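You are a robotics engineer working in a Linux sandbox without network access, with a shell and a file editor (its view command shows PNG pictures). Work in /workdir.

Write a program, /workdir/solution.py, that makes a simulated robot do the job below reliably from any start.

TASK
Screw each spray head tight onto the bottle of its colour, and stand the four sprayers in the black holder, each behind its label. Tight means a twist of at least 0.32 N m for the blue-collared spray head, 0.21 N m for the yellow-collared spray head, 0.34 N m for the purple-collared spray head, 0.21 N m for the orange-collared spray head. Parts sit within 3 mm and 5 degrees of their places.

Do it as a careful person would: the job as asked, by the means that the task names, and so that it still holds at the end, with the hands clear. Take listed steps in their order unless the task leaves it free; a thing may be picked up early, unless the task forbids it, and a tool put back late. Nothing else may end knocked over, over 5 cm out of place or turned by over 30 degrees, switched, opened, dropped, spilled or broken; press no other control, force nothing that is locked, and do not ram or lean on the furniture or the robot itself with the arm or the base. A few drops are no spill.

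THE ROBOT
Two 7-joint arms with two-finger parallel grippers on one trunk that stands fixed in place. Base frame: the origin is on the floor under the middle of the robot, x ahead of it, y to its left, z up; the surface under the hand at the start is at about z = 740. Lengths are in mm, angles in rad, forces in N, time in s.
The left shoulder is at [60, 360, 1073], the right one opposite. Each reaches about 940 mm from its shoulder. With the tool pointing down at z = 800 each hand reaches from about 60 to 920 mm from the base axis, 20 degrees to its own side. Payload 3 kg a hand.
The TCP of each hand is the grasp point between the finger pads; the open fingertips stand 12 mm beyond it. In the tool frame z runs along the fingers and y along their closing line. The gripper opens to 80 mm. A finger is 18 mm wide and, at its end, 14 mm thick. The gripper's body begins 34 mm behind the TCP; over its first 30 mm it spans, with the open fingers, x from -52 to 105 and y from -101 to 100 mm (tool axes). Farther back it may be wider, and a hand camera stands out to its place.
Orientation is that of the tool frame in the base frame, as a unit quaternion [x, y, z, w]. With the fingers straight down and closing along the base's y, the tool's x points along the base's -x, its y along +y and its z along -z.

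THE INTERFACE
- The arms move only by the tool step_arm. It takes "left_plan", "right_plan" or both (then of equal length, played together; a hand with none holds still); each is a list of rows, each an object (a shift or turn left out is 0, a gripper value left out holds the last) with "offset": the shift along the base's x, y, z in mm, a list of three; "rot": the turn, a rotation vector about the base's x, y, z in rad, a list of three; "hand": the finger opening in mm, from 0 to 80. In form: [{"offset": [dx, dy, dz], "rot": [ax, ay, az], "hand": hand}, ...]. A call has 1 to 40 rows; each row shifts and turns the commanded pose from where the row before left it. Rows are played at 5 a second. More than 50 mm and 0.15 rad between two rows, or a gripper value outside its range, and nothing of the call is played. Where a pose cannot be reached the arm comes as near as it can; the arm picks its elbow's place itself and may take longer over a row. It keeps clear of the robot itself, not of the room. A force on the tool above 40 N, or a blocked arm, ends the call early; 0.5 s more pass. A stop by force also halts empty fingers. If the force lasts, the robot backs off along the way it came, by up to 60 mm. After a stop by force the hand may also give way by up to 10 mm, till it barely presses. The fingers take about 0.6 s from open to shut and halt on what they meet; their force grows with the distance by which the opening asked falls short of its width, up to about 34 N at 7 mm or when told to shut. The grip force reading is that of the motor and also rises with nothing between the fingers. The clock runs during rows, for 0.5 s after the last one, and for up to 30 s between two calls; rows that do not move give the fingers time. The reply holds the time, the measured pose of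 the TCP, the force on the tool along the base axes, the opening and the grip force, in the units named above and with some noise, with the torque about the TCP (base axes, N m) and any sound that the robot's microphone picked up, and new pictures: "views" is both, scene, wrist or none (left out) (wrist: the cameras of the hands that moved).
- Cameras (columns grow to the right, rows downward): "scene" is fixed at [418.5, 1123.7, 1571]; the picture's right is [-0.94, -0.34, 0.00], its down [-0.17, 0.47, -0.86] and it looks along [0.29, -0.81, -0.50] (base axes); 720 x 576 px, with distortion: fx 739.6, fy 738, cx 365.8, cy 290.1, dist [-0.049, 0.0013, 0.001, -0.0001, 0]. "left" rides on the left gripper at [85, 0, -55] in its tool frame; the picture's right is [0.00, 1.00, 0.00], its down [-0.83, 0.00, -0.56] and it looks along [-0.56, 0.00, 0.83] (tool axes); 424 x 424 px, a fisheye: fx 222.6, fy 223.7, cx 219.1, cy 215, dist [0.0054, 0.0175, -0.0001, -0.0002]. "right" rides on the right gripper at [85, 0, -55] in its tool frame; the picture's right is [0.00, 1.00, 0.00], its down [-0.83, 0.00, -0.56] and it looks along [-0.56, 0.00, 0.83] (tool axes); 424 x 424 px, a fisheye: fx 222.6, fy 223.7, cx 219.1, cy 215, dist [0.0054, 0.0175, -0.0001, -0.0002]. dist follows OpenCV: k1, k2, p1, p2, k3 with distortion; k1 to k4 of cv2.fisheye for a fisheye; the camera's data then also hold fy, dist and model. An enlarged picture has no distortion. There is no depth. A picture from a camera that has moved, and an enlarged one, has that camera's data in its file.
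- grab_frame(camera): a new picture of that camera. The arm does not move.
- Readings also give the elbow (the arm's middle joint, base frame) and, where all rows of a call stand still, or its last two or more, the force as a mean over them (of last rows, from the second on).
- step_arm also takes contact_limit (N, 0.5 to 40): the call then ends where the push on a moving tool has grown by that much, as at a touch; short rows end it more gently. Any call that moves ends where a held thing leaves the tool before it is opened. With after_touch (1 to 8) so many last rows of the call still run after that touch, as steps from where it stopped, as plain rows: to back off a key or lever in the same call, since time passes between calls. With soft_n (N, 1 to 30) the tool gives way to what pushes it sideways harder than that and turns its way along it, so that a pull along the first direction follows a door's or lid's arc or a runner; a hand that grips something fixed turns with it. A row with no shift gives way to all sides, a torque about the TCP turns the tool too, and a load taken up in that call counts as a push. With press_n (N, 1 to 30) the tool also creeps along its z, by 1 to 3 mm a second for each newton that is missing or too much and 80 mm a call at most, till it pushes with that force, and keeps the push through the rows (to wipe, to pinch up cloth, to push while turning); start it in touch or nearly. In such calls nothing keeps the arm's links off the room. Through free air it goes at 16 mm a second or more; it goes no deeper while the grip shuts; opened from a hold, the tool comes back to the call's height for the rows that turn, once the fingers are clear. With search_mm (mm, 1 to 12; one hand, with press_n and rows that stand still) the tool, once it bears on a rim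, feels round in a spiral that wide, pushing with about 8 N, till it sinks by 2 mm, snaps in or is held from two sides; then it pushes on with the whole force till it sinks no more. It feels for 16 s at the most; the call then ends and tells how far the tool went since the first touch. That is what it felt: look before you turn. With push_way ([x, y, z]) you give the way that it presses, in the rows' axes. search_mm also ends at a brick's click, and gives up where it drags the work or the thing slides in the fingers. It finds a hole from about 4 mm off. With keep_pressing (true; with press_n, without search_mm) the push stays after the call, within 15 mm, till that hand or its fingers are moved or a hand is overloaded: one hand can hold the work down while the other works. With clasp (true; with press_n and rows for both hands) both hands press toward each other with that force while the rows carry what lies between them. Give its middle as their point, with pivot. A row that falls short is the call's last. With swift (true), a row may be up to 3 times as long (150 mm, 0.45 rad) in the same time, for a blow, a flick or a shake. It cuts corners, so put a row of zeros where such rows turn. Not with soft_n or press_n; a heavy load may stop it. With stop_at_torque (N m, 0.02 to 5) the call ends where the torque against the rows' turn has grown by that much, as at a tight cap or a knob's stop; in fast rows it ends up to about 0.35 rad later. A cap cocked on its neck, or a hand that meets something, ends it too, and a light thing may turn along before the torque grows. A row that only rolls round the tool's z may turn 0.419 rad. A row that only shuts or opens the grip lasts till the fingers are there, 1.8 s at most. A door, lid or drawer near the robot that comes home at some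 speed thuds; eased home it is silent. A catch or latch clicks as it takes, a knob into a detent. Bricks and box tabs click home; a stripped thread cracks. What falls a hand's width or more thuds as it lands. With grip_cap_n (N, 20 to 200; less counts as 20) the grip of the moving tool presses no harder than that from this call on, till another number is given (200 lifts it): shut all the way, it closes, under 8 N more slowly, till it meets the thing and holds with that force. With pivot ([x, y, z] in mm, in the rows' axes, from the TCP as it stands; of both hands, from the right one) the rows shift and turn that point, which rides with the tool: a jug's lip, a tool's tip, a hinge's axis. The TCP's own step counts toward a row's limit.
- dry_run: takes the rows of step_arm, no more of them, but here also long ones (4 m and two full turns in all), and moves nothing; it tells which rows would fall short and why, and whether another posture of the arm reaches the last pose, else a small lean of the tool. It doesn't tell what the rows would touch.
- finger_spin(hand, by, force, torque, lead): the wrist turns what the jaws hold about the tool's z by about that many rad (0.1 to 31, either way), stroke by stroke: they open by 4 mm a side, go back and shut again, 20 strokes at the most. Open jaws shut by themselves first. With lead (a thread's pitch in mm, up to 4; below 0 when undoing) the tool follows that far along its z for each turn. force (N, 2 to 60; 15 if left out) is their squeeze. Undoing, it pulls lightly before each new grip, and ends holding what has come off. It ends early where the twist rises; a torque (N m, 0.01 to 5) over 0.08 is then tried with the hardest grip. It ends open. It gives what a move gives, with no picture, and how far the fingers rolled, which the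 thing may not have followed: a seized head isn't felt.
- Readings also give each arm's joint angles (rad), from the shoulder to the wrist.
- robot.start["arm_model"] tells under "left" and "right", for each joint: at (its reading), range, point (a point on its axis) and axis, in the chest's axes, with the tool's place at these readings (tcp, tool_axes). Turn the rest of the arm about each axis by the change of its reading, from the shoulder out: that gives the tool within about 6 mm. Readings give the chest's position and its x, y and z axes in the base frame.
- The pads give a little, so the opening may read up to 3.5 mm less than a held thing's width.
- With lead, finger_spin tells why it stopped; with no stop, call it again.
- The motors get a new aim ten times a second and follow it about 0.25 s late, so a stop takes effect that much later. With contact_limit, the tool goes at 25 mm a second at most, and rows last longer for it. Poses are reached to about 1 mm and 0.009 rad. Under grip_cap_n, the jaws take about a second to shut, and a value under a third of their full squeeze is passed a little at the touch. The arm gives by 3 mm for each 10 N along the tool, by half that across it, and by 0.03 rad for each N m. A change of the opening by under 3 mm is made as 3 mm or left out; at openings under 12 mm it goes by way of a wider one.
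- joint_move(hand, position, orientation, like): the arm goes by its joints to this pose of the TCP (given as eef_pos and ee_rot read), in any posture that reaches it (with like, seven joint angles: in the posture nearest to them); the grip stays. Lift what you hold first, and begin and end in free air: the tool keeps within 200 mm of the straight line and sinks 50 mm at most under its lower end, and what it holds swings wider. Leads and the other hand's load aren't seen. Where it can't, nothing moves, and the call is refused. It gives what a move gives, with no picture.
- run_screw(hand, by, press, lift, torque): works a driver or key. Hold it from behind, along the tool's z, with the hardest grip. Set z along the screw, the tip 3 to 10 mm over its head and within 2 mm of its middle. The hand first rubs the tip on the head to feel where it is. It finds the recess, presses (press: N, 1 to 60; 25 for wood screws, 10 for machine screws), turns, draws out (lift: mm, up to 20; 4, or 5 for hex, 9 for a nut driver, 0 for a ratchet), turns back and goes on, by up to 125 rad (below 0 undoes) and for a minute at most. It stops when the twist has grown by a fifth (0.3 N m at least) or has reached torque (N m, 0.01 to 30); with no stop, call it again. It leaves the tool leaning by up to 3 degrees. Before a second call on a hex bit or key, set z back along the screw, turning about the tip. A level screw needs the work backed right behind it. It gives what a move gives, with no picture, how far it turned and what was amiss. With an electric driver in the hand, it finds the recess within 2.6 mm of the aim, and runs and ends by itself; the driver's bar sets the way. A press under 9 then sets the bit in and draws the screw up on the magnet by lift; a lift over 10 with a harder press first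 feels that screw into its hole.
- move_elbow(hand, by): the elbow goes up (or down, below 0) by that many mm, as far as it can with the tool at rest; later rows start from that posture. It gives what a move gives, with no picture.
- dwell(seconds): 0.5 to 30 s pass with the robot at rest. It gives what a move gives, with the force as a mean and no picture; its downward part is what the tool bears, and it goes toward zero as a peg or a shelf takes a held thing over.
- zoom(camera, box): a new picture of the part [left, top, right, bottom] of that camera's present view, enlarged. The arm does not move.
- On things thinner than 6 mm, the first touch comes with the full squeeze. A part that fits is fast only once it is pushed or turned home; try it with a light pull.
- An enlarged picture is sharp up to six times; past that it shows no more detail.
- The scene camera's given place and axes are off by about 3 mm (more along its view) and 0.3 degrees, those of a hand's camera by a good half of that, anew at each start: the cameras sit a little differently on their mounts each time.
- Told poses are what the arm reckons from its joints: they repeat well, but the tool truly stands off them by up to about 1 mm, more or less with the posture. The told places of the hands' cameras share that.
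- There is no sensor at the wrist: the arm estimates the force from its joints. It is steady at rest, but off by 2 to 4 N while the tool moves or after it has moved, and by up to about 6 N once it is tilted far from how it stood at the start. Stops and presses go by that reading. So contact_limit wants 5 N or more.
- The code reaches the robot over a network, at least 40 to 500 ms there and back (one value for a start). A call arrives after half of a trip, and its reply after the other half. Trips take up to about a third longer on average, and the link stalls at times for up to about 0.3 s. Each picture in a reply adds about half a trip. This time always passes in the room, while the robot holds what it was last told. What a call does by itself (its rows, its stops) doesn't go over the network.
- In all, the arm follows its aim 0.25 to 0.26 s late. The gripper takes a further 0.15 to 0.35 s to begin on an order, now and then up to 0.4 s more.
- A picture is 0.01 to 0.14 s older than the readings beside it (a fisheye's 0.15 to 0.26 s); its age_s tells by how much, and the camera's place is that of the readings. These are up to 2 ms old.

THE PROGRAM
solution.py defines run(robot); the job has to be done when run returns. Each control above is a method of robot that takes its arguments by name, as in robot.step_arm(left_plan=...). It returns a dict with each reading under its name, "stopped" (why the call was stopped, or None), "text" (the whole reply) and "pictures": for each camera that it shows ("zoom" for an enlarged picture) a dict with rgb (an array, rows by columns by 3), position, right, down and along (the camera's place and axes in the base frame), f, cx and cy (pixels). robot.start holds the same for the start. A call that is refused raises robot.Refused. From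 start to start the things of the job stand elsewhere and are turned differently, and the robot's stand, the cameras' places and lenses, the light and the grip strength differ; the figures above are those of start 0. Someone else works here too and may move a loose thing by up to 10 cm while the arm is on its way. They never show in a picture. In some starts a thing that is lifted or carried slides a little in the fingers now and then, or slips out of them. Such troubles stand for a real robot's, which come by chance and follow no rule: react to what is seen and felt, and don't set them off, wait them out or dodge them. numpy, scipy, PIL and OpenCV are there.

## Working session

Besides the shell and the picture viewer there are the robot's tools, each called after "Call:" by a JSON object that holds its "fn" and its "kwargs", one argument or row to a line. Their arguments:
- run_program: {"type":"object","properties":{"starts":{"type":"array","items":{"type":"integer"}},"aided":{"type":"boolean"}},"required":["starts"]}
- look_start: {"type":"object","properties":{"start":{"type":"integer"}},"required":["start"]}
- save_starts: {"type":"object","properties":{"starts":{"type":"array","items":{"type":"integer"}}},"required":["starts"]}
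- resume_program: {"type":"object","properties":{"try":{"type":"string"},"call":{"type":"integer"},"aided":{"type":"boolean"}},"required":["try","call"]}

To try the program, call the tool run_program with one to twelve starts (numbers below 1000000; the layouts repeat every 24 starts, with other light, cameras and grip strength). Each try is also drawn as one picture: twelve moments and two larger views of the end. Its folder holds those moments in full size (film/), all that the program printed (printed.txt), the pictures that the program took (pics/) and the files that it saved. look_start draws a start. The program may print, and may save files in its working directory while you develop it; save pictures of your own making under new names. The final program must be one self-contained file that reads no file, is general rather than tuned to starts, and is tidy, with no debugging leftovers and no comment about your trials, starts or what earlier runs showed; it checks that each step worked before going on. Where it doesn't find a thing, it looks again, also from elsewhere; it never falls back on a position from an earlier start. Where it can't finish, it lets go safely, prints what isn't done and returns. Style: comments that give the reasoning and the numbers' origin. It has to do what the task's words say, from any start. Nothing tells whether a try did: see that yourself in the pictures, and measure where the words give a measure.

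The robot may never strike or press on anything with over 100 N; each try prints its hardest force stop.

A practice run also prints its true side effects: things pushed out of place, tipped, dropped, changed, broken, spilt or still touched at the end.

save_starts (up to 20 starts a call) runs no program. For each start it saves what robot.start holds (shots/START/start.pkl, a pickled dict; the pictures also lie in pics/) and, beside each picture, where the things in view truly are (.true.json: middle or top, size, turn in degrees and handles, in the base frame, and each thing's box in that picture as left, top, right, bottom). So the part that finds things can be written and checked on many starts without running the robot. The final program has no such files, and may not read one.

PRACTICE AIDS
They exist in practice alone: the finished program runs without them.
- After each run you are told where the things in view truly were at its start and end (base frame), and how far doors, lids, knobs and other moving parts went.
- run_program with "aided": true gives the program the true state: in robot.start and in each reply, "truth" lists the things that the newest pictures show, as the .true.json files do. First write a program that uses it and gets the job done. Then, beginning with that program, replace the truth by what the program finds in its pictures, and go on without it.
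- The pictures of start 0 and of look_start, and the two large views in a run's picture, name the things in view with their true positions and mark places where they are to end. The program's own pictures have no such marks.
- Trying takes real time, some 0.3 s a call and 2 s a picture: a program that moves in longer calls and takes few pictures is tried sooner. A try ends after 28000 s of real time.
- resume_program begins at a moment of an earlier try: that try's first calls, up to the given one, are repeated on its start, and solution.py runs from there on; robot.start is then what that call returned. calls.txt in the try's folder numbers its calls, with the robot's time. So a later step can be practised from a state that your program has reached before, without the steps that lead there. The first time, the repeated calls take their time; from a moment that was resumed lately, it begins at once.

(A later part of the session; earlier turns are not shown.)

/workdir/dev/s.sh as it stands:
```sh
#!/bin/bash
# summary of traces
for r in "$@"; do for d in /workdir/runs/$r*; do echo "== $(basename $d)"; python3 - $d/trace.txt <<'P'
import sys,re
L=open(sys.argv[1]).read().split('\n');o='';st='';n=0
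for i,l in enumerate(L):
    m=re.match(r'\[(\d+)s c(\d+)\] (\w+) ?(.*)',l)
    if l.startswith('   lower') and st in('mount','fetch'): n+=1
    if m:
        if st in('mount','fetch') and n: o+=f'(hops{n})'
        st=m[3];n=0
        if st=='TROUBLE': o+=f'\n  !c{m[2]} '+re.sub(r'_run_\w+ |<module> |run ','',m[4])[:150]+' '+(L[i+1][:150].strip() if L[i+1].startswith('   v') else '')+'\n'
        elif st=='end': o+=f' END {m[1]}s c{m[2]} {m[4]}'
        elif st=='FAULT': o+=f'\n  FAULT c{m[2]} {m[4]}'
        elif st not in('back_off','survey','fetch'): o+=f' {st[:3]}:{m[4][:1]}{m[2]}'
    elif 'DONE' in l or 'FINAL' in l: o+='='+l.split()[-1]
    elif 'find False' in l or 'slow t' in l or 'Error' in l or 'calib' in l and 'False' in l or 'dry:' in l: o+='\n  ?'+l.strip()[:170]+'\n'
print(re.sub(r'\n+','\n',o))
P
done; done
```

```bash
cd /workdir; awk '/FAULT/,0' runs/032_start91/trace.txt | head -12 | cut -c1-260; dev/s.sh 032_start87 032_start72 032_start76 032_start85 032_start88 032_start90| cut -c1-200 | awk '!/none of the rem|cannot be brought|slipped out/'; grep -B8 -m1 "no hand can take" runs/032_start87/trace.txt | cut -c1-220
```

```text
[84s c66] FAULT My (599.2,-261.3,334.8) a73 l0.6
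      | heard: thud, thud
[86s c67] TROUBLE the yellow head slipped out of the right hand < mount feed travel follow _fplay play
[86s c67] back_off
[86s c67] survey
[86s c67] TROUBLE the right hand finds no way to [ 605. -221. 1106.] < run run survey look_out watch travel
[86s c67] back_off
[86s c67] survey
[86s c67] TROUBLE the right hand finds no way to [ 605. -221. 1106.] < run run survey look_out watch travel
[86s c67] back_off
[86s c67] survey
[86s c67] TROUBLE the right hand finds no way to [ 605. -221. 1106.] < run run survey look_out watch travel
== 032_start87
 tra:y32 mou:y50(hops1) scr:y77 she:y129=1.25 tra:o171 mou:o191
  FAULT c205 Mo (724.2,-279.8,334.5) a80 l0.6
 mou:o218 tra:o218
  !c228 the left hand missed the orange head < mount fetch transfer take close_in 
 tra:b237
  FAULT c252 Tb (591.5,269.0,66.9) a-80 l34.3
 tra:b262
  !c270 the blue bottle is not where it was < transfer take close_in measure v31 c270 l blue bottle (590.3,267.0,-0.1) a-80 l0.0 q0.05 eb[34.3,60.0,0.7] y-118 t0
 tra:b286 mou:b304(hops1) scr:b332 she:b400=0.30 tra:p435 mou:p455
  FAULT c475 Dp (531.1,133.3,171.7) a-0 l0.3
 mou:p487(hops1) scr:p512 she:p582
  !c582 no hand can take the purple sprayer to its cup < make shelve 
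  !c584 the left hand finds no way to [ 600.  232. 1106.] < survey look_out watch travel 
  !c586 the left hand finds no way to [ 600.  232. 1106.] < survey look_out watch travel 
  !c588 the left hand finds no way to [ 600.  232. 1106.] < survey look_out watch travel 
  !c590 the left hand finds no way to [ 600.  232. 1106.] < survey look_out watch travel 
 END 1274s c590 real 1603s cpu 289s
== 032_start72
 tra:y32 mou:y50
  FAULT c61 Ay (601.3,-252.2,267.1) a87 l0.1
 mou:y80(hops1) scr:y110 she:y171=0.56 tra:o212 mou:o230
  FAULT c249 Do (591.5,-27.7,170.9) a-0 l0.1
 mou:o257(hops1) scr:o282 she:o350=0.52 tra:b386 mou:b405
  FAULT c420 Mb (788.9,-231.3,331.1) a81 l0.3
 tra:p433 mou:p450(hops2) scr:p488 she:p537=0.43
 END 1008s c583 real 2017s cpu 784s
== 032_start76
 tra:y32
  FAULT c46 Ty (572.7,-71.6,67.6) a61 l34.3
 mou:y56(hops1) scr:y83 she:y135=0.89 tra:o174 mou:o193
  FAULT c211 Co (587.2,-78.8,234.7) a-0 l0.1
 mou:o225(hops2) scr:o255 she:o323=0.84 tra:p360 mou:p379
  FAULT c394 Mp (657.5,-267.3,281.5) a75 l0.4
  ?v48 c412 find False purple head None q0.00
  ?v49 c416 find False purple head None q0.07
  ?v50 c429 find False purple head None q0.00
  ?v51 c440 find False purple head None q0.00
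 tra:b440 mou:b457(hops3) scr:b496 she:b547=0.85
  ?v69 c589 find False purple head None q0.10
  ?v70 c602 find False purple head None q0.00
  ?v71 c612 find False purple head None q0.00
  ?v72 c621 find False purple head None q0.17
  ?v73 c631 find False purple head None q0.00
  ?v74 c641 find False purple head None q0.00
  ?v75 c653 find False purple head None q0.06
  ?v76 c666 find False purple head None q0.00
  ?v77 c677 find False purple head None q0.00
  ?v78 c688 find False purple head None q0.18
  ?v79 c701 find False purple head None q0.00
  ?v80 c711 find False purple head None q0.00
  ?v81 c722 find False purple head None q0.00
  ?v82 c735 find False purple head None q0.00
  ?v83 c746 find False purple head None q0.00
 END 1335s c751 real 1590s cpu 138s
== 032_start85
 tra:y32 mou:y51(hops3) scr:y89 she:y163
 she:y191=1.22 tra:o232 mou:o253
  FAULT c267 Mo (715.4,-266.4,333.9) a75 l0.2
 tra:b289 mou:b308
  FAULT c328 Db (531.1,135.5,172.7) a-0 l0.1
 mou:b340(hops3) scr:b377 she:b433=0.67 tra:p472 mou:p491(hops4) scr:p538 she:p588=0.34 mou:o628 tra:o628 scr:o680 she:o749=1.27=0.92=1.54=0.88=1.84 END 1504s c793 real 1793s cpu 132s
== 032_start88
 tra:y32 mou:y50
  FAULT c69 Cy (582.4,-77.0,233.5) a0 l0.2
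 mou:y83(hops1) scr:y106 she:y174=1.04 tra:o228 mou:o249
 mou:o272(hops1) scr:o302 she:o369=1.10 tra:b410 mou:b431(hops1) scr:b456 she:b530
  FAULT c544 Ub (611.2,-144.1,74.3) a-40 l34.6
 she:b556=1.14 tra:p595 mou:p617(hops2) scr:p648 she:p719=0.61=1.57=0.71=1.08=0.23 END 1423s c771 real 1683s cpu 79s
== 032_start90
 tra:y32 mou:y51
  FAULT c72 Dy (588.0,-77.5,169.0) a-0 l0.1
 mou:y82(hops1) scr:y108 she:y158=1.44 tra:o212 mou:o231(hops3) scr:o269 she:o340=0.82 tra:b378 mou:b399(hops1) scr:b425 she:b497=0.78 tra:p536 mou:p556
  FAULT c571 Mp (657.2,-266.8,281.5) a75 l0.2
  ?v67 c593 find False purple head None q0.00
  ?v68 c602 find False purple head None q0.00
 tra:p615 mou:p633(hops1) scr:p664 she:p735=0.74=0.78=1.34=0.35=0.64 END 1449s c787 real 1742s cpu 101s
      tw 0.27 r0.59 l0.05 w14.3 59.5 F[-0.7, -1.2, -0.6] [135.0, 128.0]
      tw 0.23 r0.48 l0.02 w14.7 61.2 F[-2.0, 0.2, 1.3] [135.0, 125.0]
      tw 0.24 r0.47 l-0.02 w14.7 61.6 F[-0.5, 0.6, 0.9] [135.0, 124.0]
      tw 0.33 r0.57 l-0.1 w15.0 61.6 F[0.0, -0.1, -0.1] [135.0, 122.0]
      tw 0.06 r0.28 l0.16 w15.0 59.1 F[-0.9, 1.6, -1.1] [134.0, 119.0]
      tw 0.32 r0.58 l-0.06 w15.0 59.1 F[-1.3, 0.6, -0.5] [133.0, 116.0]
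      tw 0.33 r0.59 l-0.07 w15.4 58.8 F[-0.9, 0.2, 0.2] [132.0, 114.0]
[1259s c582] shelve purple sprayer
[1259s c582] TROUBLE no hand can take the purple sprayer to its cup < <module> run run run make shelve
```

```bash
cd /workdir && wc -l src/*.py && cat src/00_doc.py src/10_geometry.py src/20_shapes.py src/25_things.py
```

```text
    10 src/00_doc.py
   100 src/10_geometry.py
   184 src/20_shapes.py
   152 src/25_things.py
   321 src/30_vision.py
   269 src/40_planning.py
   383 src/50_cell.py
   673 src/60_job.py
  2092 total
"""Screw four spray heads onto their bottles and stand the sprayers in the holder.

For each colour: the bottle is set on a free spot in front of the holder; the head is taken from
the rack (or picked up where it lies) and its tube is fed into the bottle; the right hand runs the
thread down; the left hand holds the bottle while the right one tightens; and the sprayer is stood
in the cup behind its label. Things are found by fitting the outlines of their shapes to the
pictures, and every step is checked by sight or by feel. After a mishap the robot looks over the
bench again and goes on from what it finds.
"""

import itertools
from collections import Counter, namedtuple
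from contextlib import contextmanager, suppress
from functools import lru_cache

import cv2
import numpy as np
from scipy.spatial import ConvexHull
from scipy.spatial.transform import Rotation

DEG = np.pi / 180
TABLE = 740.0  # height of the table top, from the robot's description
HANDS = ("left", "right")
OTHER = {"left": "right", "right": "left"}
OUTWARD = {"left": 1, "right": -1}  # along y
TIGHT = {"blue": 0.32, "yellow": 0.21, "purple": 0.34, "orange": 0.21}  # N m, from the task
COLOURS = tuple(TIGHT)
RANDOM = np.random.default_rng(0)


class Trouble(Exception):
    """A step did not work out; the caller looks again and tries anew."""


# ---------------------------------------------------------------------------------------------
# Poses: 4 x 4 matrices, in mm and rad
# ---------------------------------------------------------------------------------------------

def motion(twist):
    """The pose (or stack of poses) that is given by a shift and a rotation vector."""
    twist = np.asarray(twist, float)
    pose = np.zeros(twist.shape[:-1] + (4, 4))
    turned = Rotation.from_rotvec(twist[..., 3:].reshape(-1, 3)).as_matrix()
    pose[..., :3, :3] = turned.reshape(twist.shape[:-1] + (3, 3))
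    pose[..., :3, 3] = twist[..., :3]
    pose[..., 3, 3] = 1
    return pose


def shift(x=0.0, y=0.0, z=0.0):
    return motion([x, y, z, 0, 0, 0])


def turn(x=0.0, y=0.0, z=0.0):
    return motion([0, 0, 0, x, y, z])


def turn_about(point, angle):
    """A turn about the vertical through a point."""
    return shift(*point) @ turn(z=angle) @ shift(*-np.asarray(point))


def inverse(pose):
    return np.linalg.inv(pose)


def apply(pose, points):
    return np.asarray(points) @ pose[:3, :3].T + pose[:3, 3]


def place(pose):
    return pose[..., :3, 3]


def heading(pose):
    return np.arctan2(pose[1, 0], pose[0, 0])


def lean(pose):
    """The angle between a pose's z and the vertical."""
    return np.arccos(np.clip(pose[2, 2], -1, 1))


def length(vectors):
    return np.linalg.norm(vectors, axis=-1)


def wrap(angle):
    return (angle + np.pi) % (2 * np.pi) - np.pi


def difference(start, end):
    """The shift and the rotation vector, in base axes, that lead from one pose to another."""
    turned = end[..., :3, :3] @ np.swapaxes(start[..., :3, :3], -1, -2)
    return np.concatenate([place(end) - place(start), Rotation.from_matrix(turned).as_rotvec()], -1)


def advanced(start, twist):
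    """The counterpart of difference: the pose(s) that a twist in base axes leads to."""
    end = motion(twist)
    end[..., :3, :3] = end[..., :3, :3] @ start[..., :3, :3]
    end[..., :3, 3] += place(start)
    return end


def line(start, end, step, angle):
    """Evenly spaced poses after start, up to end, at most step mm and angle rad apart."""
    twist = difference(start, end)
    count = max(1, int(np.ceil(max(length(twist[:3]) / step, length(twist[3:]) / angle))))
    return advanced(start, np.arange(1, count + 1)[:, None] / count * twist)


# ---------------------------------------------------------------------------------------------
# Shapes. Everything is made of convex parts, which serve both for matching outlines in the
# pictures and for keeping clear. Sizes are in mm, measured in enlarged pictures of the things.
# ---------------------------------------------------------------------------------------------

class Part:
    """A convex piece. Its tint is the colour by which it is recognised, if any."""

    def __init__(self, corners, tint=None):
        corners = np.asarray(corners, float)
        hull = ConvexHull(corners)
        self.tint = tint
        self.corners = corners[hull.vertices]
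        self.triangles = corners[hull.simplices]
        self.planes = np.unique(hull.equations.round(4), axis=0)
        self.low, self.high = corners.min(0), corners.max(0)

    def distance(self, points):
        """Signed distance of points; beyond an edge it comes out short, which is the safe side."""
        return (points @ self.planes[:, :3].T + self.planes[:, 3]).max(1)

    def entry(self, eye, points):
        """Where the rays from eye through points enter the part: 1 at the point, inf if never."""
        height = self.planes[:, :3] @ eye + self.planes[:, 3]
        rate = (points - eye) @ self.planes[:, :3].T + 1e-9
        share = -height / rate
        first = np.where(rate < 0, share, 0).max(1)
        last = np.where(rate > 0, share, np.inf).min(1)
        return np.where(first < last, first, np.inf)

    @lru_cache(maxsize=None)
    def skin(self, spacing):
        """Points all over the surface, about this far apart."""
        points = []
        for a, b, c in self.triangles:
            count = int(2 * length(np.array([a - b, b - c, c - a])).max() / spacing) + 1
            u, v = np.mgrid[:count + 1, :count + 1].reshape(2, -1, 1) / count
            points.append((a + u * (b - a) + v * (c - a))[(u + v).ravel() <= 1])
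        points = np.vstack([self.corners] + points)
        return points[np.unique(np.round(points / spacing), axis=0, return_index=True)[1]]


def block(xs, ys, zs, tint=None):
    return Part(list(itertools.product(xs, ys, zs)), tint)


def slab(outline, width, tint=None):
    """A part with this (x, z) outline, centred on y = 0."""
    return Part([(x, side * width / 2, z) for x, z in outline for side in (-1, 1)], tint)


def lathed(profile, tint=None, pose=np.eye(4), sides=32):
    """A round part with this (z, radius) profile."""
    angles = np.arange(sides) * 2 * np.pi / sides
    widen = 1 + (np.pi / sides) ** 2 / 6  # gives the polygon the mean width of the circle
    rings = [(widen * r * np.cos(a), widen * r * np.sin(a), z) for z, r in profile for a in angles]
    return Part(apply(pose, rings), tint)


class Thing:
    """Convex parts that move together. The pose is None while the thing has not been found."""

    def __init__(self, name, parts, pose=None):
        self.name, self.parts, self.pose = name, list(parts), pose

    def bounds(self):
        return (np.min([part.low for part in self.parts], 0),
                np.max([part.high for part in self.parts], 0))

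    def skin(self, spacing=4):
        return np.vstack([part.skin(spacing) for part in self.parts])

    def ball(self):
        """The middle and the radius of a ball round the tinted parts."""
        corners = np.vstack([part.corners for part in self.parts if part.tint])
        middle = (corners.min(0) + corners.max(0)) / 2
        return apply(self.pose, middle), length(corners - middle).max()


TUBE = [(0, 0, 0), (0.8, 0, -65), (5, 0, -117)]


def head_parts(colour):
    """Origin in the middle of the collar's lower edge, z up its axis, x towards the nozzle.

    Collar, nozzle and trigger (in three pieces) have the colour; top, neck, pump and tube do not.
    """
    parts = [
        lathed([(0, 16.2), (0.8, 17), (14.2, 17), (15, 16.2)], colour),
        lathed([(47.4, 7.7), (60.6, 7), (64.5, 4.3)], colour, shift(z=50) @ turn(y=90 * DEG), 16),
        slab([(33.5, 41.5), (45.7, 41.5), (48.3, 24.5), (34.3, 17.7)], 10.5, colour),
        slab([(48.3, 24.5), (34.3, 17.7), (46.8, 5.5), (54.3, 5.5)], 10.5, colour),
        slab([(46.8, 5.5), (54.3, 5.5), (61, -10.7), (57.2, -12.1)], 10.5, colour),
        slab([(-30, 44), (-31, 48.3), (-15, 57.3), (17, 61), (46.5, 57.5), (46.5, 42)], 14.4),
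        lathed([(15, 13.5), (18.5, 13.5), (38, 7)], sides=12),
        slab([(-9, 25), (8, 25), (33, 29), (33, 42), (-14, 44)], 10),
    ]
    square = np.array([(1.8, 0, 0), (0, 1.8, 0), (-1.8, 0, 0), (0, -1.8, 0)])
    return parts + [Part(np.vstack([square + a, square + b])) for a, b in zip(TUBE, TUBE[1:])]


SMOOTH = [(0, 32), (2, 37), (6, 40), (15, 41), (25, 40.8), (40, 39.6), (60, 36.7), (80, 32.5),
          (95, 28.6), (110, 23.7), (120, 18.6), (126.4, 13.3), (142.5, 13.3)]
FLUTED = [(0, 28), (3, 33), (8, 36.2), (20, 38.9), (40, 39.4), (60, 38), (80, 33.9), (100, 27.1),
          (115, 19.1), (123.8, 13.3), (139.5, 13.3)]
PROFILES = {"yellow": SMOOTH, "orange": SMOOTH, "blue": FLUTED, "purple": FLUTED}


def bottle_parts(colour):
    """Origin in the middle of the foot."""
    return [lathed(PROFILES[colour][:-1], colour), lathed(PROFILES[colour][-2:], colour)]


CUP_PITCH = 100.0
CUP_YS = CUP_PITCH * np.arange(-1.5, 2)
CUP_FLOOR = 4.0
LABEL_X = -55.2


def holder_parts(labels=()):
    """Origin on the table between the middle cups, y along the row, labels towards -x."""
    parts = [lathed([(0, 47.8), (30, 47.8)], "black", shift(y=y), 48) for y in CUP_YS]
    parts.append(block((LABEL_X, LABEL_X + 3), (-200, 200), (0, 34), "black"))
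    parts.append(block((LABEL_X, 49.8), (-200, 200), (0, CUP_FLOOR), "black"))
    for y, colour in zip(CUP_YS, labels):
        parts.append(block((LABEL_X - 0.3, LABEL_X - 0.1), (y - 40, y + 40), (6.5, 30.5), colour))
    return parts


RING_PITCH = 70.0
RING_XS = RING_PITCH * np.arange(-1.5, 2)
RING_FLOOR = 127.0
RACK_FOOT = np.array([140, 30, 5])  # half its length, half its width, and its height


def rack_parts():
    """Origin on the table under the middle of the beam, x along it."""
    parts = [block(*zip(RACK_FOOT * (-1, -1, 0), RACK_FOOT)), block((-138, 138), (-8, 8), (120, 126))]
    parts += [block((x - 3, x + 3), (-8, 8), (0, 126)) for x in (-135, 135)]
    return parts + [lathed([(121, 21), (137, 21)], pose=shift(x), sides=16) for x in RING_XS]


# The bench top in the holder's frame, as its two corners. A wall rises from its far edge.
BENCH = np.array([(-300, -365, 0), (228, 335, 0)])


def room_parts():
    """The table tops, the wall, and what stands on the tables either side, in the holder's frame."""
    (_, right, _), (far, left, _) = BENCH
    return [block((-700, far), (-1500, 1500), (-100, 0)),
            block((far - 5, far + 200), (-1500, 1500), (-100, 1500)),
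            block((-700, far), (left + 40, 1500), (0, 90)),
            block((-700, far), (-1500, right - 150), (0, 260)),
            block((40, far), (-1500, right - 10), (0, 30))]


@lru_cache(maxsize=None)
def hand_parts(hand, opening):
    """A hand in its tool frame; the two are mirror images of each other."""
    def wedge(*corners):
        return Part([(side * x, OUTWARD[hand] * y, z) for x, y, z in corners for side in (-1, 1)])

    parts = [
        wedge((18, -102, -34), (18, 102, -34), (18, -102, -108), (24, 98, -100), (24, 88, -108)),  # palm
        block((-53, -18), (-17, 17), (-81, -44)),  # box on its back
        slab([(74, -62), (98, -47), (113, -68), (90, -83)], 27),  # camera
        slab([(28, -87), (30, -99), (86, -78), (80, -68)], 12),  # its stalk
        lathed([(-295, 44), (-108, 44), (-91, 32)], sides=16),  # wrist
        wedge((34, 25, -108), (34, 25, -152), (33, 91, -110), (33, 91, -135)),  # bump on it
        wedge((7, -40, -108), (7, -40, -126), (7, -104, -108), (7, -98, -126)),  # plug
    ]
    for side in (-1, 1):
        face = opening / 2
        parts.append(block((-9, 9), (side * face, side * (face + 14)), (-7, 12)))
        parts.append(wedge(*[(10.5, side * (face + y), z)
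                             for y, z in ((3, -7), (14, -5), (26, -20), (26, -35), (10, -35))]))
    return parts


# The black pads of the open fingers, on which the hand's camera is calibrated.
PAD_PARTS = [Part([(side_x * x, side_y * y, z) for side_x in (-1, 1) for y in (40.2, 49.2)
                   for x, z in ((9.2, -5), (9.2, 9.2), (6.7, 11.7))], "black") for side_y in (-1, 1)]


# ---------------------------------------------------------------------------------------------
# The loose things and how they can be held
# ---------------------------------------------------------------------------------------------

DOWN = turn(y=np.pi)  # the tool with its fingers down and its camera towards -x
ROLLS = (np.eye(4), turn(z=np.pi))  # the two ways round in which the jaws can close
SHROUD = 52.0  # height of the middle of a head's flat-sided top over its collar's edge
WAIST = 95.0  # height at which a bottle fits the jaws, at 59 mm, and the trigger is still above them
SLIPPED_ON = 8.0  # a collar drops this far over the neck before the threads meet,
SEATED = 12.0  # and sits this far over it, about one turn later, when it is home

# pose: the tool in the thing's frame; width: of the thing there; opening: of the jaws before.
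Grasp = namedtuple("Grasp", "pose width opening penalty")


def tilted(degrees):
    """The tool pointing down and leaning this far towards -x, about its closing line."""
    return turn(y=-degrees * DEG) @ DOWN


def shroud_grasps(base=0.0, tilts=(0,)):
    """By the flat sides of the head's top, best with the camera behind, where no trigger is in its way."""
    return [Grasp(shift(z=base + SHROUD) @ tilted(tilt) @ roll, 14.4, 40, abs(tilt) / 150 + penalty)
            for tilt in tilts for roll, penalty in zip(ROLLS, (0, 0.4))]


def flank_grasps(x, z, closing, width, tilts, swings, short=4, penalty=0.0):
    """From either flank of a head, at (x, z) of its outline.

    The jaws close at an angle of closing degrees to the head's axis, with 4 mm of play a side. They
    stay short of its middle by some mm, which keeps their tips off the table.
    """
    return [Grasp(shift(x, 0, z) @ turn(y=closing * DEG) @ turn(x=(side * 90 + swing) * DEG)
                  @ tilted(tilt) @ roll @ shift(z=-short),
                  width, max(round(width) + 8, 16), penalty + (abs(tilt) + abs(swing)) / 500)
            for side in (-1, 1) for tilt in tilts for swing in swings for roll in ROLLS]


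def round_grasps(height, width, opening, tilts):
    """From all round a bottle."""
    return [Grasp(shift(z=height) @ turn(z=side * DEG) @ tilted(tilt) @ roll, width, opening, tilt / 400)
            for side in range(0, 360, 20) for tilt in tilts for roll in ROLLS]


def toppled_grasps(height, width):
    """Across the waist of a bottle that lies, or across its neck or collar at this height."""
    return (round_grasps(height, width, width + 16, (80, 95, 110))
            + round_grasps(WAIST, 59, 76, (65, 80, 95, 110)))


class Head(Thing):
    """Hangs in a ring of the rack, or lies on a flank with its tube 10 degrees up."""

    rests = [shift(z=TABLE + RING_FLOOR)] + [shift(z=TABLE + 18.5) @ turn(x=side * 100 * DEG)
                                             for side in (-1, 1)]

    def __init__(self, colour):
        super().__init__(f"{colour} head", head_parts(colour))

    def threads(self, hole):
        """Whether the tube goes down through the ring or the neck that has its middle here."""
        x, y, z = apply(inverse(self.pose), hole)
        return np.hypot(x, y) < 15 and TUBE[-1][2] < z < 15 and lean(self.pose) < 65 * DEG

    def sits_on(self, bottle):
        """Whether the collar has dropped over the bottle's neck."""
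        return (self.threads(bottle.mouth()) and lean(self.pose) < 10 * DEG
                and place(self.pose)[2] < bottle.mouth()[2] - SLIPPED_ON / 2)

    def grasps(self):
        """The holds in which it can be put on a bottle."""
        return (shroud_grasps(0, range(-60, 61, 15))
                + flank_grasps(0, 2, 90, 34, range(-30, 31, 10), (-15, 0, 15)))

    def makeshift_grasps(self):
        """Holds that only serve to get it out of a corner."""
        grasps = []
        for x, height in ((14, 60), (-13, 58)):  # between its top and the collar's edge, beside the tube
            grasps += flank_grasps(x, height / 2, 0, height, range(-24, 25, 8), (-10, 0, 10), short=8)
        for x, z, closing in ((0.4, -30, 89), (0.7, -55, 89), (2, -80, 85), (4, -105, 85)):  # by the tube
            grasps += flank_grasps(x, z, closing, 3.5, range(-60, 61, 15), (-20, 0, 20), penalty=-z / 1000)
        # By the trigger's tip alone, which does not pull the trigger.
        return grasps + flank_grasps(54.5, -2.5, 64, 5.5, range(-42, 43, 6), range(-8, 9, 4), penalty=0.2)


class Bottle(Thing):
    rests = [shift(z=TABLE), shift(z=TABLE + 44) @ turn(x=98 * DEG)]

    def __init__(self, colour):
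        super().__init__(f"{colour} bottle", bottle_parts(colour))
        self.height = PROFILES[colour][-1][0]

    def grasps(self):
        """By the neck, with the fingertips just short of the shoulder; if it lies, by the waist too."""
        grasps = round_grasps(self.height - 2, 27, 56, (0, 20, 35, 50, 65))
        return grasps if upright(self) else grasps + toppled_grasps(self.height - 5, 27)

    def mouth(self):
        return apply(self.pose, (0, 0, self.height))

    def seats(self):
        """The poses, all round, of a head that has dropped onto the standing bottle."""
        return [shift(*self.mouth()) @ shift(z=-SLIPPED_ON) @ turn(z=angle * DEG)
                for angle in range(0, 360, 15)]


class Sprayer(Thing):
    """A bottle with its head on, in the bottle's frame with x towards the nozzle."""

    rests = Bottle.rests[:1] + [Bottle.rests[1] @ turn(z=a * DEG) for a in (-20, 45, 135, 200)]

    def __init__(self, colour, pose):
        super().__init__(f"{colour} sprayer", [], pose)
        self.colour, self.height, self.tight = colour, PROFILES[colour][-1][0], False
        self.seat(SLIPPED_ON)

    def seat(self, depth):
        """Put the collar this far down over the neck."""
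        self.collar = self.height - depth
        self.parts = bottle_parts(self.colour) + [Part(part.corners + [0, 0, self.collar], part.tint)
                                                  for part in head_parts(self.colour)]

    def grasps(self):
        if upright(self):
            return shroud_grasps(self.collar, range(-30, 31, 15))
        return shroud_grasps(self.collar, range(-90, 91, 15)) + toppled_grasps(self.collar + 7, 34)


def clearance(thing):
    """The height of a thing's lowest point over the table."""
    return apply(thing.pose, thing.skin())[:, 2].min() - TABLE


def upright(thing):
    return lean(thing.pose) < 20 * DEG


def on_its_foot(thing):
    """Whether a bottle stands on the table itself, rather than in a cup."""
    return upright(thing) and place(thing.pose)[2] < TABLE + CUP_FLOOR / 2


@contextmanager
def supposing(thing, pose):
    """Plan for a while as if a thing had another pose, or, with None, were not there."""
    true_pose, thing.pose = thing.pose, pose
    try:
        yield
    finally:
        thing.pose = true_pose
```

```bash
cd /workdir && cat src/50_cell.py
```

```text
# ---------------------------------------------------------------------------------------------
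# The robot's hands
# ---------------------------------------------------------------------------------------------

ROW_TURN = 0.145  # rad; a row may turn 0.15
TOUCH = 7.0  # N; the force reading wanders by up to 4 N while the tool moves


class Hands:
    """Moves and readings. A hand's load is the thing that it holds and the tool's pose on it."""

    def __init__(self, robot):
        self.robot, self.state = robot, robot.start
        self.arms = {hand: Kinematics(robot.start, hand) for hand in HANDS}
        self.loads = {}

    def pose(self, hand):
        pose = shift(*self.state[f"{hand}_eef_pos"])
        pose[:3, :3] = Rotation.from_quat(self.state[f"{hand}_ee_rot"]).as_matrix()
        return pose

    def opening(self, hand):
        return self.state[f"{hand}_grip_width"]

    def joints(self, hand):
        return np.array(self.state[f"{hand}_joint angles"])

    def body(self, hand):
        return Thing(hand, hand_parts(hand, round(self.opening(hand))), self.pose(hand))

    def arm(self, hand):
        return Thing(f"{hand}-arm", self.arms[hand].links(self.joints(hand)), np.eye(4))

    def load(self, hand):
        return self.loads[hand][0] if hand in self.loads else None

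    def hand_on(self, thing):
        return next((hand for hand in HANDS if self.load(hand) is thing), None)

    def attach(self, hand, thing):
        """From now on the thing, where it is believed to be, moves with the hand."""
        self.loads[hand] = thing, inverse(thing.pose) @ self.pose(hand)

    def holding_at(self, hand, pose):
        """The tool's pose that brings its load to this pose."""
        return pose @ self.loads[hand][1]

    def rows(self, hand, poses):
        poses = np.array([self.pose(hand), *poses])
        return [{"offset": twist[:3].tolist(), "rot": twist[3:].tolist()}
                for twist in difference(poses[:-1], poses[1:])]

    def play(self, hand, rows, **options):
        """Play rows; returns why they were stopped, or None."""
        for first in range(0, len(rows), 40):
            self.state = self.robot.step_arm(**{f"{hand}_plan": rows[first:first + 40]}, **options)
            if self.state["stopped"]:
                break
        for holder, (thing, hold) in list(self.loads.items()):
            thing.pose = self.pose(holder) @ inverse(hold)
            if self.opening(holder) < 1.0:  # even a tube keeps the jaws 2 mm apart
                del self.loads[holder]
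                raise Trouble(f"the {thing.name} slipped out of the {holder} hand")
        return self.state["stopped"]

    def follow(self, hand, stretches, step, **options):
        """Go through the poses at step mm a row, pausing after each stretch to keep its corner."""
        poses = [self.pose(hand)]
        for stretch in stretches:
            for pose in stretch:
                poses += list(line(poses[-1], pose, step, min(ROW_TURN, step / Leg.LEVER)))
            poses += poses[-1:] * 2
        return self.play(hand, self.rows(hand, poses[1:]), **options)

    def move(self, hand, goal, step=20, within=1.5, **options):
        """Go straight to a pose, and make up for what the arm falls short."""
        if not self.arms[hand].reaches(goal):  # an arm that has been stretched out is hard to bend again
            raise Trouble(f"{place(goal).round()} is out of the {hand} hand's reach")
        for _ in range(3):
            miss = difference(self.pose(hand), goal)
            if length(miss[:3]) < within and length(miss[3:]) < within / 100:
                return
            stopped = self.follow(hand, [[goal]], step, **options)
            if stopped:
                raise Trouble(stopped)
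        if length(place(self.pose(hand)) - place(goal)) > 3 + within:
            raise Trouble(f"the {hand} hand does not get to its place")

    def lower(self, hand, depth):
        """Go down gently by depth at most; returns whether something was touched."""
        return bool(self.play(hand, [{"offset": [0, 0, -1.5]}] * int(depth / 1.5), contact_limit=5))

    def grip(self, hand, opening):
        """Work the jaws; the still rows cover the gripper's delay."""
        self.play(hand, [{"hand": float(opening)}, {}, {}])

    def unwind(self, hand):
        """Rows slowly wind an arm's first and third joints against each other; undo that in free air."""
        (joints,), (slack,) = self.arms[hand].solve(self.pose(hand))
        change = abs(joints - self.joints(hand))
        if slack > 0.1 and change[0] > 0.4 and change[6] < 2 and not self.load(hand):
            with suppress(self.robot.Refused):  # then it is done at the next chance
                self.state = self.robot.joint_move(hand=hand, position=self.state[f"{hand}_eef_pos"],
                                                   orientation=self.state[f"{hand}_ee_rot"],
                                                   like=joints.tolist())

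    def in_reach(self, hand, poses):
        """Whether the robot says that it can go through these poses."""
        poses = poses[::-(len(poses) // 40 + 1)][::-1]
        try:
            reply = self.robot.dry_run(**{f"{hand}_plan": self.rows(hand, poses)})
        except self.robot.Refused:
            return False
        return "fall short" not in reply["text"]


# ---------------------------------------------------------------------------------------------
# The work cell: where things are, and getting about among them
# ---------------------------------------------------------------------------------------------

# Standard deviations (mm, rad) of what is known of a pose before a look.
FLAT = [30, 30, 0.3, 1e-3, 1e-3, 0.2]  # standing on a level surface
LYING = [20, 20, 0.3, 0.1, 0.1, 0.3]
LOOSE = [20, 20, 20, 0.3, 0.3, 0.3]
HANGING = [20, 20, 1, 0.03, 0.03, 0.3]
HELD = [4, 1, 4, 0.05, 0.15, 0.05]  # in the tool frame, where the pads fix y
MATCHED = 0.65  # a thing in its true pose matches about 0.9 of its outline, in a false one 0.4


def gaze(eye, target):
    """The tool's pose that puts its camera at eye, aimed at target, with the fingers below."""
    x, y, z = np.subtract(target, eye)
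    # The camera sits at (85, 0, -55) in the tool frame and is turned 34 degrees to the fingers.
    tilt = np.arctan2(np.hypot(x, y), -z) / DEG - 34
    return shift(*eye) @ turn(z=np.arctan2(y, x)) @ tilted(tilt) @ shift(-85, 0, 55)


class Cell:
    def __init__(self, robot):
        self.robot, self.hands = robot, Hands(robot)
        self.holder, self.rack = Thing("holder", holder_parts()), Thing("rack", rack_parts())
        self.room = Thing("room", room_parts())
        self.labels = None
        self.loose = []
        self.white = {camera: np.ones(3) for camera in (*HANDS, "scene")}
        self.corrections = {hand: np.zeros(3) for hand in HANDS}
        self.start_poses = {hand: self.hands.pose(hand) for hand in HANDS}

    def known(self, *but):
        return [thing for thing in (self.holder, self.rack, *self.loose)
                if thing.pose is not None and thing not in but]

    def in_sight(self):
        return self.known() + [*map(self.hands.body, HANDS), *map(self.hands.arm, HANDS)]

    def cup(self, colour):
        return self.holder.pose @ shift(y=CUP_YS[self.labels.index(colour)], z=CUP_FLOOR)

    def mouths(self):
        return [thing.mouth() for thing in self.known() if isinstance(thing, Bottle)]

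    def righting(self, thing):
        """The poses by which a head that is cocked in a ring or a neck comes upright; else none."""
        if isinstance(thing, Head) and lean(thing.pose) > 5 * DEG:
            rings = [apply(self.rack.pose, (x, 0, RING_FLOOR)) for x in RING_XS if self.rack in self.known()]
            for hole in filter(thing.threads, self.mouths() + rings):
                eased = thing.pose @ shift(z=8)
                height = length(place(eased) - hole)
                return [eased, shift(*hole) @ shift(z=height) @ turn(z=heading(thing.pose))]
        return []

    # Pictures

    def view(self, camera, picture):
        if camera == "scene":  # its 3 mm and 0.3 degrees come to 8 mm at the table
            return View(picture, self.white[camera], camera, camera, 8.0)
        tool = self.hands.pose(camera)
        return View(picture, self.white[camera], camera, (camera, *np.round(place(tool))), 0.8,
                    tool[:3, :3] @ self.corrections[camera])

    def overview(self, cameras=(*HANDS, "scene")):
        return [self.view(camera, self.robot.grab_frame(camera=camera)["pictures"][camera])
                for camera in cameras]

    def close_ups(self, cameras, point, radius):
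        """Enlarged views of a ball, from those of the cameras that have it in their picture."""
        views = []
        for camera in cameras:
            # A hand's camera sees the point now as it saw this other one at the start.
            lens = View(self.robot.start["pictures"][camera], 1, camera, camera, 0)
            seen = point if camera == "scene" else apply(
                self.start_poses[camera] @ inverse(self.hands.pose(camera)), point)
            pixel = lens.project(seen)[0]
            if lens.contains(pixel, 15):
                half = np.clip(radius * lens.focal[0] / length(seen - lens.eye), lens.size[0] / 12, 140)
                pixel = np.clip(pixel, half, lens.size - half)
                box = [int(edge) for edge in (*pixel - half, *pixel + half)]
                views.append(self.view(camera, self.robot.zoom(camera=camera, box=box)["pictures"]["zoom"]))
        return views

    def balance(self):
        """Take the white of each camera from the bench, the palest thing in front of the robot."""
        spots = [(x, y, TABLE) for x in range(480, 860, 10) for y in range(-260, 100, 10)]
        for view in self.overview():
            pixels = view.project(spots)
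            colours = sample(view.rgb, pixels[view.contains(pixels)][None])[0]
            pale = colours.min(1) >= np.percentile(colours.min(1), 60)
            self.white[view.camera] = self.white[view.camera] * np.median(colours[pale], 0)

    def calibrate(self, hand):
        """Find how the camera sits on its mount from where it sees the open fingers' pads."""
        tool = self.hands.pose(hand)
        pads = Thing("pads", PAD_PARTS, tool)
        views = [view for y in (-45, 45) for view in self.close_ups([hand], apply(tool, (0, y, 3)), 24)]
        for view in views:
            view.doubt = 1e-3
        if fit({pads: (tool, [5, 5, 5, 1e-4, 1e-4, 1e-4])}, views, [], 5)[pads] < MATCHED:
            return False
        self.corrections[hand] = self.corrections[hand] - place(inverse(tool) @ pads.pose)
        return True

    # Finding things

    def doubt(self, thing):
        """Settle a thing on what bears it; returns what is known of its pose before a look."""
        if self.hands.hand_on(thing):
            return self.hands.pose(self.hands.hand_on(thing)), HELD
        if thing is self.holder:
            return thing.pose, [30, 30, 0.3, 1e-3, 1e-3, 0.01]
        x, y, z = place(thing.pose)
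        if isinstance(thing, Head):
            if upright(thing) and abs(z - TABLE - RING_FLOOR) < 10 and not any(map(thing.threads, self.mouths())):
                thing.pose = shift(x, y, TABLE + RING_FLOOR) @ turn(z=heading(thing.pose))
                return thing.pose, HANGING
        else:
            outside = (abs(apply(inverse(self.holder.pose), (x, y, z))[:2]) - (50, 200)).max()
            # From above a lean hardly shows, but only the holder can prop up a bottle.
            if lean(thing.pose) < 45 * DEG if outside > 45 else lean(thing.pose) < 7 * DEG and z < TABLE + 15:
                thing.pose = shift(x, y, TABLE + (outside < 0) * CUP_FLOOR) @ turn(z=heading(thing.pose))
                return thing.pose, FLAT
        # What lies rests on the table or on the rack's foot, which fixes its distance from a camera.
        points, ground = apply(thing.pose, thing.skin()), TABLE
        if self.rack.pose is not None:
            ground += RACK_FOOT[2] * (abs(apply(inverse(self.rack.pose), points)) < RACK_FOOT - 2)[:, :2].all(1)
        afloat = (points[:, 2] - ground).min()
        if abs(afloat) < 12 and lean(thing.pose) > 70 * DEG:
            thing.pose = shift(z=-afloat) @ thing.pose
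            return shift(*thing.ball()[0]), LYING
        return thing.pose, LOOSE

    def match(self, things, views, reach=10.0):
        """Fit things to the views; returns the worst share of matched outline among them."""
        doubts = {thing: self.doubt(thing) for thing in things}
        return min(fit(doubts, views, self.in_sight(), reach).values()) if views else 0.0

    def best_match(self, thing, guesses, views):
        """Leave the thing in the best pose that the guesses lead to; returns how well it matches."""
        best = (0.0, None)
        for guess in guesses:
            thing.pose = guess
            fit({thing: (guess, LOOSE)}, views, self.in_sight(), 20)
            best = max(best, (self.match([thing], views), thing.pose), key=lambda result: result[0])
            if best[0] > 0.93:
                break
        share, thing.pose = best
        return share

    def confirm(self, thing, views):
        """Whether a thing still is where it was; its pose, known from close by, is kept if so."""
        pose = thing.pose
        middle, radius = thing.ball()
        for closer in (False, True):
            views = self.close_ups((*HANDS, "scene"), middle, radius + 20) if closer else views
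            if self.match([thing], views, 8) > MATCHED:
                if length(thing.ball()[0] - middle) < 4:
                    thing.pose = pose
                return True
            thing.pose = pose
        return False

    def find(self, thing, views):
        """Search the bench and its borders for a thing; its pose is None if it does not show."""
        low, high = apply(self.holder.pose, BENCH + [(-40, -110, 0), (-22, 90, 0)])[:, :2]
        guesses = search(thing, thing.rests, views, self.known(thing), low, high)
        if not isinstance(thing, Head) and self.best_match(thing, guesses, views) > 0.85:
            return True
        tried = []
        for guess in guesses:
            thing.pose = guess
            middle, radius = thing.ball()
            if any(length(middle - other) < 40 for other in tried):
                continue
            tried.append(middle)
            close = self.close_ups((*HANDS, "scene"), middle, radius + 45)
            corners = np.clip(middle[:2] + [[-radius - 70], [radius + 70]], low, high)
            nearby = search(thing, thing.rests + [None], close, self.known(thing), *corners) if close else []
            if self.best_match(thing, nearby, close) > MATCHED:
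                return True
        thing.pose = None
        return False

    def find_holder(self, views):
        self.holder.pose = search_holder(views)
        fit({self.holder: (self.holder.pose, FLAT)}, views, self.in_sight(), 20)
        self.labels = read_labels(self.holder.pose, views)
        self.holder.parts = holder_parts(self.labels or ())
        self.room.pose = self.holder.pose = self.holder.pose if self.labels else None

    def rack_poses(self, heads):
        """The poses of the rack in which these heads hang in its rings."""
        spots = np.array(sorted((place(head.pose) for head in heads), key=lambda spot: spot[0]))
        along = spots[-1] - spots[0] if len(spots) > 1 else self.holder.pose[:3, 0]
        rings = np.round(length(spots - spots[0]) / RING_PITCH)
        middle = shift(*spots.mean(0)[:2], TABLE) @ turn(z=np.arctan2(along[1], along[0]))
        return [middle @ shift(-RING_XS[0] - RING_PITCH * (first + rings.mean()))
                for first in range(max(1, len(RING_XS) - int(rings[-1])))]

    def find_rack(self):
        """The white rack hardly shows on the white bench, but the heads that hang in it do."""
        heads = [thing for thing in self.known() if isinstance(thing, Head) and upright(thing)]
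        if not heads:
            return
        options = self.rack_poses(heads)
        views = self.close_ups((*HANDS, "scene"), place(np.mean(options, 0)) + (0, 0, 90), 180)
        # With an end ring empty, the edges tell which end that is.
        best = np.argmax([edge_strength(Thing("rack", self.rack.parts, pose), views, self.in_sight())
                          for pose in options])
        self.rack.pose = options[best]
        # Once the rings are known to hide half of each collar, the heads come out better.
        self.match(heads, views)
        self.rack.pose = min(self.rack_poses(heads), key=lambda pose: length(place(pose - options[best])))

    # Getting about

    def obstacles(self, *but, hand=None):
        """All that is known, but for some things; with hand given, the other hand as well."""
        things = self.known(*but) + ([self.room] if self.room.pose is not None else [])
        return Obstacles(things + ([self.hands.body(OTHER[hand])] if hand else []))

    def routes(self, hand, start, roll, goal, clouds, obstacles, keep_low=False):
        """Ways from start, where the wrist has this roll, to goal that the whole arm can go."""
        legs = [Leg(self.hands.arms[hand], roll, start, goal, long_way, clouds, obstacles)
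                for long_way in (False, True)]
        legs = [leg for leg in legs if leg.turnable()]
        return itertools.chain(*[leg.ways(keep_low) for leg in legs],
                               *[leg.wriggle(margin) for margin in (6, 4, 3) for leg in legs])

    def travel(self, hand, goal):
        """Take a hand and its load to a pose, clear of everything."""
        hands, load = self.hands, self.hands.load(hand)
        start = hands.pose(hand)
        if length(difference(start, goal) * [1, 1, 1, 100, 100, 100]) < 5:
            return
        clouds = [hand_skin(hand, round(hands.opening(hand)))]
        if load:
            clouds.append(apply(inverse(start) @ load.pose, load.skin()))
        keep_low = isinstance(load, (Bottle, Sprayer)) and upright(load)
        for stretches, margin in self.routes(hand, start, hands.joints(hand)[6], goal, clouds,
                                             self.obstacles(load, hand=hand), keep_low):
            if hands.in_reach(hand, sum(stretches, [])):
                stopped = hands.follow(hand, stretches, min(2 * margin, 30 if load else 45))
                if stopped:
                    raise Trouble(stopped)
                hands.move(hand, goal, within=3)
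                return
        raise Trouble(f"the {hand} hand finds no way to {place(goal).round()}")

    def watch(self, hand, eye, target):
        """Take a hand's camera to eye, high over the things, and aim it at target."""
        self.travel(hand, gaze(eye, target))
        self.hands.unwind(hand)

    def stand_by(self, hand, *spots):
        """Park a hand on its own side of where the other will work, watching that place."""
        spots = np.array(spots)
        target = np.r_[spots.mean(0)[:2], TABLE + 120]
        side = OUTWARD[hand]
        # 380 mm leave room for both wrists; and a hand stays on its own side of the robot.
        busy = np.r_[spots[:, 1], place(self.hands.pose(OTHER[hand]))[1]]
        y = side * max((side * busy).max() + 380, 150)
        self.watch(hand, (min(target[0], 500), y, TABLE + 430), target)
```

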